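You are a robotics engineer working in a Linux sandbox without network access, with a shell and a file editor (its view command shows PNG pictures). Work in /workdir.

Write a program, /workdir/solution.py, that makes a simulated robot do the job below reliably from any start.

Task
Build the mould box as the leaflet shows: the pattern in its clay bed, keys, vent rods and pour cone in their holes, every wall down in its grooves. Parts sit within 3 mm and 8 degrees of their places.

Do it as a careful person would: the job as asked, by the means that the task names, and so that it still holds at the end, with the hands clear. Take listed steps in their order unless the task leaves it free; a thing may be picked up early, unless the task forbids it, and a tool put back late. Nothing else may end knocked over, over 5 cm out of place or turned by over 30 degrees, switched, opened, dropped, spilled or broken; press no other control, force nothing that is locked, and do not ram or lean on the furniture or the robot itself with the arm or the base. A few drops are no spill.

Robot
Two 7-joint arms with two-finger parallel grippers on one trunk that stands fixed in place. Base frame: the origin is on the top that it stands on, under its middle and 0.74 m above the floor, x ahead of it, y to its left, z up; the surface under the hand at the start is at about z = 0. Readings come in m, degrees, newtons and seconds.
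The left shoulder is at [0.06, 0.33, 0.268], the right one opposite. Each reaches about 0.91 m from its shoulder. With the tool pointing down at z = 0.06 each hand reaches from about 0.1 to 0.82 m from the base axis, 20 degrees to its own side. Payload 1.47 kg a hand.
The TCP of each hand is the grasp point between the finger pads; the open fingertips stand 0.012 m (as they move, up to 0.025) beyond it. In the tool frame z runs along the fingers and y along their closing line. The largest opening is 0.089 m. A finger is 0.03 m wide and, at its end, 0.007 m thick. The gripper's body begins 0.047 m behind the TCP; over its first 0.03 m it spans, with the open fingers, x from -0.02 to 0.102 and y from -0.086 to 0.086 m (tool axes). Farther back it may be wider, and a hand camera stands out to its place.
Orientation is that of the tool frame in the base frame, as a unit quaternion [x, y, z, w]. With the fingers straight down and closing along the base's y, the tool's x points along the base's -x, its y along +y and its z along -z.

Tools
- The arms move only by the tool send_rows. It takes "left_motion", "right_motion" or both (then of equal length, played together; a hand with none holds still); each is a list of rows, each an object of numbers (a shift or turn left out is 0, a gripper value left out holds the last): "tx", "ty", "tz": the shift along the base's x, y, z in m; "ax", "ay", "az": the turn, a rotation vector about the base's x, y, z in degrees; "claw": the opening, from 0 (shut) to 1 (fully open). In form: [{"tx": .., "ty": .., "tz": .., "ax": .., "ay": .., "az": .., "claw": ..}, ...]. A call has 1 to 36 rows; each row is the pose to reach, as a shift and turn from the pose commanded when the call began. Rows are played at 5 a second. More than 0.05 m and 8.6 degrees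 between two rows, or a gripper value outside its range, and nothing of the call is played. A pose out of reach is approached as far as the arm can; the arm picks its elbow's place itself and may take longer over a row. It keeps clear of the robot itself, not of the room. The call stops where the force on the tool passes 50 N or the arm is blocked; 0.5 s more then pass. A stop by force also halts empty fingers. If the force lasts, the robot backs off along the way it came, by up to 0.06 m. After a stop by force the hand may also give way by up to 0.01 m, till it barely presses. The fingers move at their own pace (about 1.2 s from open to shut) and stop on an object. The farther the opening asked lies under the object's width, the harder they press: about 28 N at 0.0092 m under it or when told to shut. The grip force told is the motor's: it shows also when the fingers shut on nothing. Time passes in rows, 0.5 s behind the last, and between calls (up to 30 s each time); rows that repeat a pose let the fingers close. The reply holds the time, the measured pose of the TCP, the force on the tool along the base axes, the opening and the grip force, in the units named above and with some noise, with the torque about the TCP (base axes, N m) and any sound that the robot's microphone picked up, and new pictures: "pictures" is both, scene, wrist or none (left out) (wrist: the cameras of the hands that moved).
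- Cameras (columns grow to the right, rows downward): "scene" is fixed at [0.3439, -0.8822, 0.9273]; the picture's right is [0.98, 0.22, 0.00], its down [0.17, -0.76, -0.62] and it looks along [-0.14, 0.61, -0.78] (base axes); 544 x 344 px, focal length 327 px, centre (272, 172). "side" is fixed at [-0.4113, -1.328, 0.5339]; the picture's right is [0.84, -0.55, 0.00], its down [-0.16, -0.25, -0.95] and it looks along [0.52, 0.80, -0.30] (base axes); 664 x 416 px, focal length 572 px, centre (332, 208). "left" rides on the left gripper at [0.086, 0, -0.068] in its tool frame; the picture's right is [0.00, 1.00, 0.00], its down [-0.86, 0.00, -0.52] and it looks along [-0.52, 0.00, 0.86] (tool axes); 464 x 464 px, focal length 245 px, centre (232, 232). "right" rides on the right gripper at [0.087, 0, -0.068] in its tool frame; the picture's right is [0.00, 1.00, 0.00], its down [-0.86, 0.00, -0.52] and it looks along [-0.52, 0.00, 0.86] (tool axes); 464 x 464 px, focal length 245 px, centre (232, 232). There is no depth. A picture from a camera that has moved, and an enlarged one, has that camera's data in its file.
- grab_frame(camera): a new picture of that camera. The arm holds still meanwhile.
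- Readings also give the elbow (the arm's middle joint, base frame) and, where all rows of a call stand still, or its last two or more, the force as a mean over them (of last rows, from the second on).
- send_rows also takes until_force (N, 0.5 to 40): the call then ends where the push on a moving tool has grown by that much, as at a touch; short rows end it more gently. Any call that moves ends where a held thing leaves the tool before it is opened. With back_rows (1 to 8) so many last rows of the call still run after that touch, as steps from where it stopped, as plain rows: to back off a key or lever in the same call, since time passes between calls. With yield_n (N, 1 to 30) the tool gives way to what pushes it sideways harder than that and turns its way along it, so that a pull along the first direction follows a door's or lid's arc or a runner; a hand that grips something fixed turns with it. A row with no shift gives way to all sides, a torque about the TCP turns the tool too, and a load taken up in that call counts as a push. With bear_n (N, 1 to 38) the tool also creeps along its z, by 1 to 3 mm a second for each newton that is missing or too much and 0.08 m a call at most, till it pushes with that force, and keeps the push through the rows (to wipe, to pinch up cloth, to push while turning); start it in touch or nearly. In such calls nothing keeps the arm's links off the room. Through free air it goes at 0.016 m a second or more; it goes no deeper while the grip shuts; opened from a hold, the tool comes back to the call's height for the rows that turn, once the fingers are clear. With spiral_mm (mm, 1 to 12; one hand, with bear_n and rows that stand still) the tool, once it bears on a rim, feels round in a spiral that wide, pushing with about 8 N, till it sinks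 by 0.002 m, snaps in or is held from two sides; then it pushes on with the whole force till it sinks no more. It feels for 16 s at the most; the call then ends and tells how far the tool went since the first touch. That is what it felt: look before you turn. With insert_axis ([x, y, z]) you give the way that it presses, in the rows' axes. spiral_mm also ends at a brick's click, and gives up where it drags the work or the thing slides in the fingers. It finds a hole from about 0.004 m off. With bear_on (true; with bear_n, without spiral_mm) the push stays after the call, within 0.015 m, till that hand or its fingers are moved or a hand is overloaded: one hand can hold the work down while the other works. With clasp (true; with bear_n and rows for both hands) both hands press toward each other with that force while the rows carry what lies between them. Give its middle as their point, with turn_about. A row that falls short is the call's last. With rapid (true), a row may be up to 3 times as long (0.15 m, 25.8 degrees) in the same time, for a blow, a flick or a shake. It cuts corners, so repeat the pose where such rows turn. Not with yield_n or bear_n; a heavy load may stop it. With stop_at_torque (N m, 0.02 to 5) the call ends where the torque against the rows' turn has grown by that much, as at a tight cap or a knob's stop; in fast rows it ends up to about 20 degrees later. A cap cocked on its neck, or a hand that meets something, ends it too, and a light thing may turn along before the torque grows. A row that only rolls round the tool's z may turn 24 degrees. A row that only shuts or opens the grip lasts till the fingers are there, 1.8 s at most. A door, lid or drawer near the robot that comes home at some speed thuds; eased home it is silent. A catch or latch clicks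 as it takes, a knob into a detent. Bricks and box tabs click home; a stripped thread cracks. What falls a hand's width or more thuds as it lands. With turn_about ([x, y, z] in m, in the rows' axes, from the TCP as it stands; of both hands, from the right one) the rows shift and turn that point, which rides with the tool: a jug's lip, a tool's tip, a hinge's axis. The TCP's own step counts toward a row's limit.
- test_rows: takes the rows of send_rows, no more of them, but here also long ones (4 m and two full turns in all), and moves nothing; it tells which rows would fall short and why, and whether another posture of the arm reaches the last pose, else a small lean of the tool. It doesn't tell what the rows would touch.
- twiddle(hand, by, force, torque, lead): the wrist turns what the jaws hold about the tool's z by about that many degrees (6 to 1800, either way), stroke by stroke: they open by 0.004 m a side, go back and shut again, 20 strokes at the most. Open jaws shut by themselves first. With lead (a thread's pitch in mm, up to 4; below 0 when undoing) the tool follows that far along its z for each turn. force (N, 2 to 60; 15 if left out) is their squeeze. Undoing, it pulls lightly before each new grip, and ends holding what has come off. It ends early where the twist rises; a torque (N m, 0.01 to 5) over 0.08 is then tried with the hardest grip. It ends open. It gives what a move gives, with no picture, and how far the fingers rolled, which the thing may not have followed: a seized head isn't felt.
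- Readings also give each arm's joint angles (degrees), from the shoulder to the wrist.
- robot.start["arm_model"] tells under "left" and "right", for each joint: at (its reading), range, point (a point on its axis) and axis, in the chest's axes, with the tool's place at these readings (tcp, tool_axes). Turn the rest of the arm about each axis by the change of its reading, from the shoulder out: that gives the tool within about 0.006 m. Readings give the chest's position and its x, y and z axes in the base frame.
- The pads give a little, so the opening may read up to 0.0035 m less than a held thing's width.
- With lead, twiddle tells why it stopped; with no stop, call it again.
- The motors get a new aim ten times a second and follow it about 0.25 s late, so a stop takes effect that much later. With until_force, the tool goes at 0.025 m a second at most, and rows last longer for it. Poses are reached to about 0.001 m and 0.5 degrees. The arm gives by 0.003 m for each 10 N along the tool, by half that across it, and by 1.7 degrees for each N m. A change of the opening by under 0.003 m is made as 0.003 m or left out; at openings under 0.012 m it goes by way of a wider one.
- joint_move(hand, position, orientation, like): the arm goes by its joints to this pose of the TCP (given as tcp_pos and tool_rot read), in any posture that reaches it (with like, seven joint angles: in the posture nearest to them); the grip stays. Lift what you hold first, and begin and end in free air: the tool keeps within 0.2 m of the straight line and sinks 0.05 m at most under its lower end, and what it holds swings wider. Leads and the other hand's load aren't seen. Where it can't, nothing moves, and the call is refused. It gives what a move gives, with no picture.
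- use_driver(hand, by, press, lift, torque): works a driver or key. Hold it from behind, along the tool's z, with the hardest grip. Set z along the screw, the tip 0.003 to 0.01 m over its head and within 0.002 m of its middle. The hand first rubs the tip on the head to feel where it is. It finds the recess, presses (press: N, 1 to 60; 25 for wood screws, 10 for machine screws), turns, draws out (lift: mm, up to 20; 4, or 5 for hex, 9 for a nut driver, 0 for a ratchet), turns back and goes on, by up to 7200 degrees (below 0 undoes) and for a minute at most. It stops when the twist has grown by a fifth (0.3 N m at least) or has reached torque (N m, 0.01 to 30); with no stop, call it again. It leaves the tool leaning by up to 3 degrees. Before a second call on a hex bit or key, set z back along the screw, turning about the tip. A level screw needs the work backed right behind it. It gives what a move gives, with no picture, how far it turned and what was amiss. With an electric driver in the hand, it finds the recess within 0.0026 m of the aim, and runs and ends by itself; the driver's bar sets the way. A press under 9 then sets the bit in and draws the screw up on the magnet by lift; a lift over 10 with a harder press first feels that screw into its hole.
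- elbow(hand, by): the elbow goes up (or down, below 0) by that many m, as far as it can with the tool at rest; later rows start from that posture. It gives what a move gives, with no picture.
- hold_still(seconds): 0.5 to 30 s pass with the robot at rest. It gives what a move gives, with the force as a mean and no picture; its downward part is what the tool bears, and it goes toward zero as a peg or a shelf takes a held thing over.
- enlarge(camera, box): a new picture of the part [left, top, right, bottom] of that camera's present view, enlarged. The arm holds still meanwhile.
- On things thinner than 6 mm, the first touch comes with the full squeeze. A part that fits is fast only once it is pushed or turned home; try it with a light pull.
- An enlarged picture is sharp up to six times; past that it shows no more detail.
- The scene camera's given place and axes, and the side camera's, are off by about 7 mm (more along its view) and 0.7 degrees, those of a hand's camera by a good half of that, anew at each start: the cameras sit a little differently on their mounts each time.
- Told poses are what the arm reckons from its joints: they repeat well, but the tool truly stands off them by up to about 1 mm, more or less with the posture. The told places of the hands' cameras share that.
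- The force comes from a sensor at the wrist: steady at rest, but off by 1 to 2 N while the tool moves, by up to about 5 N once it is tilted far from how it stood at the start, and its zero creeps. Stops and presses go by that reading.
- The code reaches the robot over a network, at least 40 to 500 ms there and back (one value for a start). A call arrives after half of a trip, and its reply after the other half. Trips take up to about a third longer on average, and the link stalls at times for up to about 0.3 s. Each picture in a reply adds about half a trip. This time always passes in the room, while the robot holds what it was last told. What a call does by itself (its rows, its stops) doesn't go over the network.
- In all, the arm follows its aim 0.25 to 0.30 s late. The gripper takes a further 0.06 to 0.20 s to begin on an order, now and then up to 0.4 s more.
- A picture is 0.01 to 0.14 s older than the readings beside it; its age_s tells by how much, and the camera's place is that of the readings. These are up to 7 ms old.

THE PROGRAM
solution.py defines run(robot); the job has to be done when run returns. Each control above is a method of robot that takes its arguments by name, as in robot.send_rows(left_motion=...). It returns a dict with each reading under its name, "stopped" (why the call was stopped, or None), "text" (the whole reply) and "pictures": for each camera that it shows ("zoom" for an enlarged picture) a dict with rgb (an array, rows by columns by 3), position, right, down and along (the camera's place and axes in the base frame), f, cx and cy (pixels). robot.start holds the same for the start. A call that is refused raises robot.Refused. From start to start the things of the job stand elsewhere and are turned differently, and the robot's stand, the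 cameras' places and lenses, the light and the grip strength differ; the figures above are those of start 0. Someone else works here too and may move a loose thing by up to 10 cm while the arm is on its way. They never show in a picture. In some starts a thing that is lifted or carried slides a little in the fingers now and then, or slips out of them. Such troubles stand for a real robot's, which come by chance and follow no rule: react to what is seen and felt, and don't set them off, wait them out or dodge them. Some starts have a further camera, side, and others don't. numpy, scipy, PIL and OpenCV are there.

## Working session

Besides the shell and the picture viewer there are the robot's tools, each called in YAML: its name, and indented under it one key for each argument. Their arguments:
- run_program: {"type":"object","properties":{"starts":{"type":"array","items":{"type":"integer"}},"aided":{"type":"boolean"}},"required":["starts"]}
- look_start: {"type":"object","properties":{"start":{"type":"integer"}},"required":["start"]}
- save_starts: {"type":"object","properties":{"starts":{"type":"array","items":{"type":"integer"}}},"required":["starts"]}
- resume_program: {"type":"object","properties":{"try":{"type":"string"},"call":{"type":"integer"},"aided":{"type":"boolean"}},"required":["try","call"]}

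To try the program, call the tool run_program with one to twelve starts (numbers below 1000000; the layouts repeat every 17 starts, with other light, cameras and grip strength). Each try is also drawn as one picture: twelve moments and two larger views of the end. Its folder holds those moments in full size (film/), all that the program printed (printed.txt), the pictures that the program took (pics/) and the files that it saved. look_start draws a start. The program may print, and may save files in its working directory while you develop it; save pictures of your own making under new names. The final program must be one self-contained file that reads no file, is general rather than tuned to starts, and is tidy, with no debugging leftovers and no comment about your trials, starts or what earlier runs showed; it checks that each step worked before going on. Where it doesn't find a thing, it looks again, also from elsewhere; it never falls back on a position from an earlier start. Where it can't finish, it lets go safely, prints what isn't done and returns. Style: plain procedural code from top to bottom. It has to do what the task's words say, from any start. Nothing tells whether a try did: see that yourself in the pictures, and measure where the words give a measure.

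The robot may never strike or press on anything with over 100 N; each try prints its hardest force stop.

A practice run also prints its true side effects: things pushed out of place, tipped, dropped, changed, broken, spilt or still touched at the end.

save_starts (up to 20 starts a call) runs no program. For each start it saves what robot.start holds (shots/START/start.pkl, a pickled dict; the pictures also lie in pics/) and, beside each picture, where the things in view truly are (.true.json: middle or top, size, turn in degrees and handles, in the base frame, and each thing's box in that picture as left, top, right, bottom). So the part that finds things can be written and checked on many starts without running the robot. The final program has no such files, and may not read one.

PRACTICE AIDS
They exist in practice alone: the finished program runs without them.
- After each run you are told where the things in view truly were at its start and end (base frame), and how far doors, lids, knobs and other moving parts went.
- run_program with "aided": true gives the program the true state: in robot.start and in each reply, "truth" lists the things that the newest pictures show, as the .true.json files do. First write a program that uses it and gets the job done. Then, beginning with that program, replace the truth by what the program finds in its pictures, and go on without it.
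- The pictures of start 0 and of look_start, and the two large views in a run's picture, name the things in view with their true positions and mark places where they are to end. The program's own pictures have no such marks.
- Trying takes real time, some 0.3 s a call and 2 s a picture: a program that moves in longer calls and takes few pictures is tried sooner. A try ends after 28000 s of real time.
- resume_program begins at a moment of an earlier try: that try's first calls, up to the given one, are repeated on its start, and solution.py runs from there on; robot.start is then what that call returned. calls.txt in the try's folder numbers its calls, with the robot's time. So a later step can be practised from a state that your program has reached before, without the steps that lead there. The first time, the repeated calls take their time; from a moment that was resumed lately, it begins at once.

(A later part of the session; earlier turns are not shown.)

```bash
cd /workdir && ls && wc -l src/* && cat src/a_head.py src/b_model.py src/c_motion.py
```

```text
ba0.py
build.py
cal9.pkl
cals.pkl
colstat.py
dev.py
ed.py
exp_survey.py
explib.py
meas1.py
meas2.py
meas3.py
mont.py
mosaic.py
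pics
runs
sheet.py
shots
solution.py
src
start0
summ.py
t1.py
t2.py
t3.py
t4.py
t5.py
v1.py
view
   67 src/a_head.py
   77 src/b_model.py
  151 src/c_motion.py
   96 src/d_vision.py
  174 src/e_fit.py
  207 src/f_find.py
  195 src/g_plan.py
  238 src/h_job.py
   69 src/x_dev.py
 1274 total
"""Builds the mould box: pattern, keys, vent rods, pour cone, corner posts, short walls, long walls."""
import functools
import itertools

import cv2
import numpy as np
from scipy import ndimage
from scipy.spatial import ConvexHull
from scipy.spatial.transform import Rotation

MM = 0.001
HANDS = ("left", "right")
SIDE = {"left": 1, "right": -1}
SHOULDER = {"left": np.array([0.06, 0.33, 0.268]), "right": np.array([0.06, -0.33, 0.268])}
FULL_OPENING = 0.0888
UP = np.array([0.0, 0.0, 1.0])


# ---------------------------------------------------------------- poses (4 x 4 matrices, degrees)

def unit(v):
    return v / np.linalg.norm(v, axis=-1, keepdims=True)


def wrap(angle):
    return (angle + 180.0) % 360.0 - 180.0


def heading(v):
    return np.degrees(np.arctan2(v[1], v[0]))


def pose_of(position=(0, 0, 0), turn=(0, 0, 0)):
    pose = np.eye(4)
    pose[:3, :3] = Rotation.from_rotvec(turn, degrees=True).as_matrix()
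    pose[:3, 3] = position
    return pose


def turn_of(matrix):
    return Rotation.from_matrix(matrix[:3, :3]).as_rotvec(degrees=True)


def inverse(pose):
    back = np.eye(4)
    back[:3, :3] = pose[:3, :3].T
    back[:3, 3] = -pose[:3, 3] @ pose[:3, :3]
    return back


def apply(pose, points):
    return np.asarray(points) @ pose[:3, :3].T + pose[:3, 3]


def shifted(pose, by):
    moved = pose.copy()
    moved[:3, 3] += by
    return moved


def tool_pose(position, yaw, tilt=0.0):
    """Fingers down with the camera's side toward yaw; a tilt above 0 lifts the camera's side."""
    return pose_of(position, (0, 0, yaw)) @ pose_of(turn=(0, -tilt, 0)) @ pose_of(turn=(180, 0, 0))


def tool_yaw(pose):
    return heading(pose[:3, 1]) + 90.0


# ---------------------------------------------------------------- shapes (lists of convex pieces, given in mm)

def box(x, y, z):
    return np.array(list(itertools.product(x, y, z))) * MM


def lathe(*profile):
    angles = np.radians(np.arange(0, 360, 15))
    return np.array([(r * np.cos(a), r * np.sin(a), z) for r, z in profile for a in angles]) * MM


# A part's frame has its origin in the middle of its foot and z along its height.
# A post has its grooves on its +x and +y faces.
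PARTS = {
    "pattern": dict(colour="pale", length=0.118, bulk=0.045, width=0.040,
                    shape=[lathe((21, 0), (19.5, 63), (10, 85)), lathe((10, 85), (9.7, 118))]),
    "key": dict(colour="red", length=0.029, bulk=0.018, width=0.0148,
                shape=[lathe((2.8, 0), (4, 2), (4, 12)),
                       lathe((7.4, 12), (7.4, 21), (6.9, 24), (5.3, 26.8), (2.9, 28.5), (0.1, 29))]),
    "rod": dict(colour="brass", length=0.060, bulk=0.036, width=0.006,
                shape=[lathe((2, 0), (3, 1.5), (3, 58.5), (2, 60))]),
    "cone": dict(colour="blue", length=0.058, bulk=0.040, width=0.0285,
                 shape=[lathe((3.6, 0), (5, 2), (5, 12)), lathe((8, 12), (8, 24)),
                        lathe((8, 24), (14.25, 48), (14.25, 58))]),
    "post": dict(colour="orange", length=0.088, bulk=0.044, width=0.0258,
                 shape=[box((-12.9, 12.9), (-12.9, 12.9), (0, 88))]),
    "short wall": dict(colour="white", length=0.072, bulk=0.036, width=0.006,
                       shape=[box((-55.5, 55.5), (-3, 3), (0, 72))]),
    "long wall": dict(colour="white", length=0.072, bulk=0.036, width=0.006,
                      shape=[box((-93.5, 93.5), (-3, 3), (0, 72))]),
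}
ROUND = ("pattern", "key", "rod", "cone")
WALLS = ("short wall", "long wall")

# The board's frame lies on the table under its middle, with x toward the pour cone's hole.
CLAY_TOP = 0.052
BOARD_SHAPE = [box((-128, 128), (-90, 90), (0, 24)), box((-95.6, 95.6), (-47.3, 47.3), (24, 52)),
               box((-85.2, 85.2), (-57.7, 57.7), (24, 52))]
CLAY_OUTLINE = [(95.6, 47.3), (85.2, 47.3), (85.2, 57.7), (-85.2, 57.7), (-85.2, 47.3), (-95.6, 47.3)]
BED_OUTLINE = [(-60.35, 21.35), (2.8, 19.9), (24.8, 10.55), (58.35, 9.85)]
HOLE_RADIUS = {"key": 4.2, "rod": 3.2, "cone": 5.2}

# The places of the parts in the leaflet's order: kind, foot (mm), turn (degrees), depth it goes in (mm).
PLACES = [
    ("pattern", (-60, 0, 51.6), (0, 90, 0), 21.4),
    ("key", (40, 36, 40), (0, 0, 0), 12), ("key", (40, -36, 40), (0, 0, 0), 12),
    ("key", (-40, 40, 40), (0, 0, 0), 12), ("key", (-40, -40, 40), (0, 0, 0), 12),
    ("rod", (-75, 18, 38), (0, 0, 0), 14), ("rod", (-75, -18, 38), (0, 0, 0), 14),
    ("cone", (74, 0, 40), (0, 0, 0), 12),
    ("post", (100, 62, 10.4), (0, 0, 180), 13.6), ("post", (-100, 62, 10.4), (0, 0, -90), 13.6),
    ("post", (-100, -62, 10.4), (0, 0, 0), 13.6), ("post", (100, -62, 10.4), (0, 0, 90), 13.6),
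    ("short wall", (100, 0, 24), (0, 0, 90), 74.4), ("short wall", (-100, 0, 24), (0, 0, 90), 74.4),
    ("long wall", (0, 62, 24), (0, 0, 0), 74.4), ("long wall", (0, -62, 24), (0, 0, 0), 74.4),
]


def fingertip(opening):
    """How far the fingertips stand beyond the TCP."""
    return np.sqrt(0.055 ** 2 - (opening / 2 - 0.009) ** 2) - 0.030


def finger_boxes(opening):
    gap, tip = opening / 2 / MM, fingertip(opening) / MM
    boxes = [box((-16, 16), (-gap - 42, gap + 42), (-80, tip - 48))]
    for side in (1, -1):
        boxes.append(box((-16, 16), (side * gap, side * (gap + 7)), (tip - 48, tip)))
        boxes.append(box((-9, 9), (side * gap, side * (gap + 13.5)), (tip - 48, tip - 8)))
    return boxes


def hand_boxes(opening):
    return finger_boxes(opening) + [
        box((-24, 24), (-62, 62), (-100, -47)), box((-64, 44), (-62, 62), (-160, -90)),
        box((66, 104), (-18, 18), (-90, -47)), box((0, 104), (-14, 14), (-145, -85)),
        box((-55, 55), (-55, 55), (-300, -160))]


# ---------------------------------------------------------------- moving the arms

TRAVEL_HEIGHT = 0.22


class Trouble(Exception):
    """A step did not work."""


def note(job, reply):
    job["now"].update({name: value for name, value in reply.items() if name.startswith(HANDS)})
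    return reply


def measured(job, hand):
    pose = pose_of(job["now"][hand + "_tcp_pos"])
    pose[:3, :3] = Rotation.from_quat(job["now"][hand + "_tool_rot"]).as_matrix()
    return pose


def opening_of(job, hand):
    return job["now"][hand + "_gripper_width"]


def rows_for(start, poses, opening=None):
    claw = {} if opening is None else {"claw": float(np.clip(opening / FULL_OPENING, 0, 1))}
    steps = [np.r_[pose[:3, 3] - start[:3, 3], turn_of(pose @ inverse(start))].tolist() for pose in poses]
    return [dict(zip(("tx", "ty", "tz", "ax", "ay", "az"), step), **claw) for step in steps]


def straight(start, goal, step=0.04):
    shift, turn = goal[:3, 3] - start[:3, 3], turn_of(goal @ inverse(start))
    count = int(max(np.linalg.norm(shift) / step, np.linalg.norm(turn) / 7.5)) + 1
    return [pose_of(start[:3, 3] + shift * part, turn * part) @ shifted(start, -start[:3, 3])
            for part in np.arange(1, count + 1) / count]


def send(job, hand, poses, opening=None, **options):
    """Moves the tool through these poses in one call; returns why it stopped, or None."""
    rows = rows_for(measured(job, hand), poses, opening)
    return note(job, job["robot"].send_rows(**{hand + "_motion": rows}, **options))["stopped"]


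def follow(job, hand, poses, opening=None):
    """Moves the tool through these poses in free air and checks that it got there."""
    for part in np.array_split(np.arange(len(poses)), len(poses) // 30 + 1):
        goal = poses[part[-1]]
        stopped = send(job, hand, straight(measured(job, hand), poses[part[0]]) + [poses[i] for i in part[1:]], opening)
        miss = inverse(goal) @ measured(job, hand)
        if stopped or np.linalg.norm(miss[:3, 3]) > 0.008 or np.linalg.norm(turn_of(miss)) > 4:
            raise Trouble(f"the {hand} arm did not get where it should ({stopped or 'it fell short'})")


def move(job, hand, goal, opening=None, step=0.04):
    follow(job, hand, straight(measured(job, hand), goal, step), opening)


def settle(job, hand, goal):
    """Comes down on goal in shorter and shorter steps, each of which makes up for what the last one missed."""
    for height in (0.006, 0.003, 0.001, 0.0):
        move(job, hand, shifted(goal, UP * height))
        miss = measured(job, hand) @ inverse(shifted(goal, UP * height))
        print('     settle', (measured(job, hand)[:3, 3] - goal[:3, 3] - UP * height).round(4) * 1000, turn_of(miss).round(2))  #dev
        if np.linalg.norm((measured(job, hand) - goal)[:2, 3]) < 0.00025 and np.linalg.norm(turn_of(miss)) < 0.2:
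            break


def feel(job, hand, goal, force, step=0.005):
    """Moves slowly toward goal; returns whether the tool met that force on the way."""
    start = measured(job, hand)
    step = max(step, np.linalg.norm(goal[:3, 3] - start[:3, 3]) / 34)
    return bool(send(job, hand, straight(start, goal, step), until_force=force))


def set_opening(job, hand, opening):
    send(job, hand, [measured(job, hand)] * 3, opening)


def around_base(hand, pose):
    """A pose as seen from the arm's base: radius, bearing, height, the hand's turn from the bearing, its tilt."""
    offset = pose[:3, 3] - SHOULDER[hand]
    yaw = tool_yaw(pose)
    upright = pose_of(turn=(0, 0, -yaw)) @ pose
    return np.array([np.hypot(*offset[:2]), heading(offset), pose[2, 3], wrap(yaw - heading(offset)),
                     np.degrees(np.arctan2(upright[0, 2], -upright[2, 2]))])


def from_base(hand, radius, bearing, height, turn, tilt):
    position = apply(pose_of((*SHOULDER[hand][:2], height), (0, 0, bearing)), [radius, 0, 0])
    return tool_pose(position, bearing + turn, tilt)


def sweep(hand, first, last):
    """Poses from one place round the arm's base to another; the wrist never winds past its seam."""
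    change = last - first
    length = np.linalg.norm([change[0], change[2], np.radians(change[1]) * max(first[0], last[0])])
    count = int(max(length / 0.045, np.hypot(change[1] + change[3], change[4]) / 8)) + 1
    return [from_base(hand, *(first + change * part)) for part in np.arange(1, count + 1) / count]


def route(hand, start, goal, wrist=None):
    """Poses up from start, across at travel height and down to goal. wrist is the last joint's angle at start."""
    ends = [around_base(hand, start), around_base(hand, goal)]
    if wrist is not None:
        ends[0][3] = SIDE[hand] * wrist + wrap(ends[0][3] - SIDE[hand] * wrist)
    tops = [np.r_[max(end[0], 0.2), end[1], max(end[2], TRAVEL_HEIGHT), end[3:]] for end in ends]
    stops = [ends[0], tops[0], tops[1], ends[1]]
    if np.linalg.norm(goal[:3, 3] - start[:3, 3]) < 0.02 and np.abs(ends[1] - ends[0])[3:].max() < 15:
        stops = ends
    poses = [pose for first, last in zip(stops, stops[1:]) if np.abs(last - first).max() > 0.002
             for pose in sweep(hand, first, last)]
    return poses[:-1] + [goal]


def route_from_here(job, hand, goal):
    return route(hand, measured(job, hand), goal, job["now"][hand + "_joint angles"][6])


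def in_reach(job, hand, poses, opening=None):
    """Asks the robot whether the arm can follow these poses from where it is."""
    chosen = [poses[i] for i in np.unique(np.linspace(0, len(poses) - 1, 36).round().astype(int))]
    try:
        reply = job["robot"].test_rows(**{hand + "_motion": rows_for(measured(job, hand), chosen, opening)})
    except job["robot"].Refused as why:
        print('   test refused', why)  #dev
        return False
    if "fall short" in reply["text"]: print('   test', hand, len(chosen), around_base(hand, poses[-1]).round(2).tolist(), reply["text"][reply["text"].find('('):][:90].replace('\n', ' '))  #dev
    return "fall short" not in reply["text"]


def station(hand, bearing, radius=0.37, height=0.38, turn=-90, tilt=15):
    """A high pose from which a hand looks at the table; bearing and turn count toward the arm's own side."""
    return from_base(hand, radius, bearing * SIDE[hand], height, turn * SIDE[hand], tilt)


def park(job, hand):
    rest = station(hand, 70, 0.33, 0.36, tilt=0)
    if np.linalg.norm(measured(job, hand)[:3, 3] - rest[:3, 3]) > 0.02:
        follow(job, hand, route_from_here(job, hand, rest))


def other(hand):
    return HANDS[1 - HANDS.index(hand)]


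def travel(job, hand, goal, opening=None):
    """Takes the hand to goal over the top of everything, with the other arm out of the way."""
    park(job, other(hand))
    follow(job, hand, route_from_here(job, hand, goal), opening)
```

```bash
cd /workdir && cat src/d_vision.py src/e_fit.py
```

```text
# ---------------------------------------------------------------- pictures

def told_pose(picture):
    pose = pose_of(picture["position"])
    pose[:3, :3] = Rotation.from_matrix(np.c_[picture["right"], picture["down"], picture["along"]]).as_matrix()
    return pose


def make_shot(job, hand, picture):
    """A hand camera's picture with its pose and a mask of what the fingers leave free."""
    told = told_pose(picture)
    shot = dict(hand=hand, told=told, pose=told @ job["mount"][hand], tool=told @ job["bracket"][hand],
                rgb=picture["rgb"].astype(np.float32), f=picture["f"],
                centre=np.array([picture["cx"], picture["cy"]]) - 0.5, cast=job["cast"][hand], maps={})
    fingers = [apply(shot["tool"], piece) for piece in finger_boxes(opening_of(job, hand))]
    shot["free"] = ~covered(shot, fingers, 0.012 * shot["f"])
    return shot


def look(job, hand):
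    return make_shot(job, hand, job["robot"].grab_frame(camera=hand)["pictures"][hand])


def look_closer(job, shot, points):
    """An enlarged picture of the part of a shot in which these points lie; the hand has not moved since."""
    pixels, full = project(shot, points), len(shot["rgb"])
    size = int(np.clip(np.ptp(pixels, axis=0).max() + 30, full / 4, full))
    left, top = np.clip((pixels.min(0) + pixels.max(0) - size) / 2, 0, full - size).astype(int).tolist()
    reply = job["robot"].enlarge(camera=shot["hand"], box=[left, top, left + size, top + size])
    return make_shot(job, shot["hand"], reply["pictures"]["zoom"])


def project(shot, points):
    local = apply(inverse(shot["pose"]), points)
    return local[..., :2] / np.maximum(local[..., 2:], 0.005) * shot["f"] + shot["centre"]


def pixel_size(shot, point):
    return apply(inverse(shot["pose"]), point)[2] / shot["f"]


def sample(image, pixels):
    """The image's values at these pixels; 0 outside of it."""
    grid = np.asarray(pixels, np.float32).reshape(len(pixels), -1, 2)
    values = cv2.remap(image.astype(np.float32, copy=False), grid, None, cv2.INTER_LINEAR)
    return values.reshape(np.shape(pixels)[:-1] + image.shape[2:])


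def covered(shot, pieces, margin=0.0):
    """The pixels that these convex pieces cover, and a margin of so many pixels around them."""
    mask = np.zeros(shot["rgb"].shape[:2], np.uint8)
    for piece in pieces:
        pixels = np.clip(project(shot, piece), -3000, 3000)
        cv2.fillConvexPoly(mask, cv2.convexHull(np.int32(np.round(pixels * 8))), 1, shift=3)
    if margin > 0:
        return cv2.distanceTransform(1 - mask, cv2.DIST_L2, 3) <= margin
    return mask > 0


def placed_shape(kind, pose):
    return [apply(pose, piece) for piece in PARTS[kind]["shape"]]


def log_colour(shot):
    """ln(red / green), ln(green / blue) and ln(green) of each pixel."""
    logs = np.log(cv2.GaussianBlur(shot["rgb"], (0, 0), 0.7) + 4)
    return logs[..., 0] - logs[..., 1], logs[..., 1] - logs[..., 2], logs[..., 1]


def ramp(values, low, high):
    return np.clip((values - low) / (high - low), 0, 1)


def likeness(shot, colour):
    """How much each pixel looks like this material (0 to 1), with the table's colour as the neutral one."""
    if not shot["maps"]:
        a, b, light = log_colour(shot)
        a, b = a - shot["cast"][0], b - shot["cast"][1]
        light = light - np.percentile(light[shot["free"]], 60) if shot["free"].any() else light
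        lit = ramp(light, -2.2, -1.7)
        green = ramp(b / 2 - a, 0.07, 0.14) * ramp(np.abs(b), 0.25, 0.15)
        maps = dict(
            red=ramp(a - b, 0.25, 0.7),
            orange=ramp(a - 0.2 * b, 0.22, 0.4) * ramp(b - 0.3 * a, 0.0, 0.2) * lit,
            brass=ramp(b - 1.8 * a, -0.03, 0.15) * ramp(b, 0.25, 0.45) * lit,
            blue=ramp(-b, 0.35, 0.55) * lit,
            green=green * lit,
            white=ramp(-a - b, 0.04, 0.14) * ramp(b, -0.45, -0.35) * ramp(light, -0.7, -0.3) * (1 - green),
            wood=ramp(a + b, 0.18, 0.33) * ramp(a, 0.45, 0.35) * lit,
            pale=ramp(a + b, 0.06, 0.14) * ramp(a + b, 0.45, 0.36) * ramp(light, -1.0, -0.1),
            dark=ramp(-a - b, 0.1, 0.2) * ramp(light, 0.0, -0.4),
            light=light)
        shot["maps"] = {name: np.float16(values) for name, values in maps.items()}
    return np.float32(shot["maps"][colour])


# ---------------------------------------------------------------- fitting outlines to pictures

def along_loop(points, lengths, spacing):
    """Evenly spaced points on a closed loop with edges of these lengths, and the edge that each lies on."""
    ends = np.cumsum(lengths)
    places = np.arange(spacing / 2, ends[-1], spacing)
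    edge = np.searchsorted(ends, places)
    rest = ((ends[edge] - places) / lengths[edge])[:, None]
    return points[edge] * rest + np.roll(points, -1, 0)[edge] * (1 - rest), edge


def loop_outline(shot, pose, loop, spacing):
    """Points of a loop that runs clockwise in the picture, and their outward normals there."""
    pixels = project(shot, apply(pose, loop))
    steps = np.roll(pixels, -1, 0) - pixels
    points, edge = along_loop(loop, np.linalg.norm(steps, axis=1) + 1e-9, spacing)
    return points, unit(np.c_[steps[edge, 1], -steps[edge, 0]])


def silhouette(shot, pose, shape):
    """Points on a shape's outline as the camera sees it (in the shape's frame), and their normals."""
    hulls = [cv2.convexHull(np.float32(project(shot, apply(pose, piece))), returnPoints=False).ravel()
             for piece in shape]
    corners = [np.float32(project(shot, apply(pose, piece[hull]))) for piece, hull in zip(shape, hulls)]
    spacing = max(1.0, sum(cv2.arcLength(corner, True) for corner in corners) / 240)
    found = []
    for piece, hull, own in zip(shape, hulls, corners):
        points, normals = loop_outline(shot, pose, piece[hull], spacing)
        outside = project(shot, apply(pose, points)) + 1.5 * normals
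        keep = [all(other is own or cv2.pointPolygonTest(other, tuple(pixel), False) < 0 for other in corners)
                for pixel in outside.tolist()]
        found.append(np.c_[points, normals][keep])
    found = np.vstack(found)
    return found[:, :3], found[:, 3:]


def clay_edges(shot, pose):
    """Points on the edges of the clay's top (in the board's frame), and their normals away from the clay."""
    loops = [np.array(CLAY_OUTLINE[::-1] + [(x, -y) for x, y in CLAY_OUTLINE]),
             np.array(BED_OUTLINE[::-1] + [(x, -y) for x, y in BED_OUTLINE])]
    angles = np.radians(np.arange(0, 360, 15))
    for kind, foot, _, _ in PLACES:
        if kind in HOLE_RADIUS:
            loops.append(np.c_[np.cos(angles), np.sin(angles)] * HOLE_RADIUS[kind] + foot[:2])
    spacing = max(1.0, 0.002 / pixel_size(shot, pose[:3, 3]))
    found = [loop_outline(shot, pose, np.c_[loop * MM, np.full(len(loop), CLAY_TOP)], spacing) for loop in loops]
    return np.vstack([points for points, _ in found]), np.vstack([normals for _, normals in found])


def trace(shot, pixels, normals, reach, colour, usable):
    """Looks along each normal for the edge of that material: offsets in pixels, and how clear each edge is."""
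    step = max(0.5, reach / 24)
    rim = int(np.ceil(max(2.0, 0.004 * shot["f"]) / step))
    count = int(np.ceil(reach / step)) + rim
    offsets = np.arange(-count, count + 1) * step
    lines = pixels[:, None] + normals[:, None] * offsets[:, None]
    profile = sample(shot["rgb"], lines)
    slope = ndimage.gaussian_filter1d(profile, max(0.7, 0.002 * shot["f"]) / step, axis=1, order=1)
    like = sample(likeness(shot, colour), lines)
    inner, outer = np.roll(like, rim, 1), np.roll(like, -rim, 1)
    if colour in ("green", "white"):
        strength = np.maximum(-slope.sum(2), 0)
        gate = inner * ramp(1 - np.roll(profile, -rim, 1).sum(2) / (np.roll(profile, rim, 1).sum(2) + 1), 0.02, 0.15)
    else:
        strength = np.linalg.norm(slope, axis=2)
        gate = np.maximum(inner - outer, 0)
    clear = sample(usable, lines) > 0.99
    gate = gate * np.roll(clear, rim, 1) * np.roll(clear, -rim, 1)
    peak = (strength >= np.roll(strength, 1, 1)) & (strength > np.roll(strength, -1, 1))
    score = (np.sqrt(strength) * gate * peak * np.exp(-(offsets / reach) ** 2))[:, rim:-rim]
    best, rows = score.argmax(1) + rim, np.arange(len(pixels))
    before, top, after = (strength[rows, best + shift] for shift in (-1, 0, 1))
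    fraction = np.clip(0.5 * (before - after) / np.minimum(before - 2 * top + after, -1e-6), -0.5, 0.5)
    return offsets[best] + fraction * step, gate[rows, best] * (score.max(1) > 0)


def match_edges(shot, pose, outline, colour, reach, usable):
    """The picture's edges near an outline, as lines that the outline's points should lie on."""
    points, normals = outline
    pixels = project(shot, apply(pose, points))
    inside = sample(usable, pixels) > 0.99
    if inside.sum() < 8:
        return None
    points, normals, pixels = points[inside], normals[inside], pixels[inside]
    size = pixel_size(shot, apply(pose, points).mean(0))
    offsets, weights = trace(shot, pixels, normals, max(reach / size, 2.0), colour, usable)
    return dict(shot=shot, points=points, normals=normals, weights=weights, size=size, seen=inside.mean(),
                levels=(pixels * normals).sum(1) + offsets, noise=max(0.25 * MM, 0.5 * size))


def misfit(match, pose, camera=None):
    shot = match["shot"] if camera is None else dict(match["shot"], pose=camera)
    pixels = project(shot, apply(pose, match["points"]))
    return ((pixels * match["normals"]).sum(1) - match["levels"]) * match["size"]


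def solve(matches, errors, spread, start, reach):
    """Robust least squares. The unknowns are expected at 0, give or take spread; a spread of 0 fixes one."""
    spread = np.asarray(spread, float)
    free = np.flatnonzero(spread)
    noise = np.concatenate([np.full(len(match["points"]), match["noise"]) for match in matches])
    trust = np.concatenate([match["weights"] * min(1.0, 30 / len(match["points"])) for match in matches])
    x = np.array(start, float)
    for _ in range(4):
        error = errors(x) / noise
        slopes = np.column_stack([(errors(x + 0.01 * spread * (np.arange(len(x)) == i)) / noise - error) / 0.01
                                  for i in free])
        weight = trust / (1 + (error * noise / np.maximum(noise, reach / 3)) ** 2) ** 2
        normal = slopes.T @ (slopes * weight[:, None]) + np.eye(len(free))
        x[free] -= np.linalg.solve(normal, slopes.T @ (error * weight) + x[free] / spread[free]) * spread[free]
    return x


def agreement(matches, pose):
    """The share of the outlines that lies on clear edges."""
    hits = [np.minimum(2 * match["weights"], 1) * (np.abs(misfit(match, pose)) < 3 * match["noise"]) for match in matches]
    return float(np.average([hit.mean() for hit in hits], weights=[match["seen"] for match in matches]))


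def fit_pose(features, pose, pivot, spread, reach):
    """Shifts and turns pose, in the axes of pivot, till the outlines that go with it lie on the pictures' edges.

    A feature is a shot, the mask of its usable pixels, a function that gives an outline, and a material.
    Returns the pose and how well it agrees (0 to 1).
    """
    def moved(x):
        return pivot @ pose_of(x[:3], x[3:]) @ inverse(pivot) @ pose

    x = np.zeros(6)
    for near in (reach, reach, max(reach / 2, 1.5 * MM), max(reach / 4, 1.5 * MM), 1.0 * MM, 1.0 * MM):
        matches = [match_edges(shot, moved(x), outline(shot, moved(x)), colour, near, usable)
                   for shot, usable, outline, colour in features]
        matches = [match for match in matches if match]
        if not matches:
            return pose, 0.0
        x = solve(matches, lambda x: np.concatenate([misfit(match, moved(x)) for match in matches]), spread, x, near)
    return moved(x), agreement(matches, moved(x))


def outline_of(shape):
    return lambda shot, pose: silhouette(shot, pose, shape)


def level_spread(shift, turn):
    return [shift, shift, 0, 0, 0, turn]


def calibrate(job, hand, shots):
    """Finds how the camera truly sits on the hand from pictures of the board with the wrist turned differently."""
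    def unpack(x):
        return job["board"] @ pose_of((x[0], x[1], 0), (0, 0, x[2])), pose_of(x[3:6], x[6:])

    def errors(x):
        board, mount = unpack(x)
        return np.concatenate([misfit(match, board, match["shot"]["told"] @ mount) for match in matches])

    x = np.zeros(9)
    for reach in np.array([7, 6, 4, 3, 2, 1.5, 1, 1]) * MM:
        board, mount = unpack(x)
        matches = []
        for shot in shots:
            shot["pose"] = shot["told"] @ mount
            own = board
            if reach > 5 * MM:
                own, _ = fit_pose([(shot, shot["free"], clay_edges, "green")], board, board, [0.01] * 3 + [1, 1, 3], 0.012)
            matches.append(match_edges(shot, own, clay_edges(shot, own), "green", min(reach, 4 * MM), shot["free"]))
        matches = [match for match in matches if match]
        x = solve(matches, errors, [0.01, 0.01, 3, 0.004, 0.004, 0.005, 0.5, 0.5, 0.5], x, 3 * reach)
    job["board"], job["mount"][hand] = unpack(x)
    for shot in shots:
        shot["pose"] = shot["told"] @ job["mount"][hand]
    return agreement(matches, job["board"])
```

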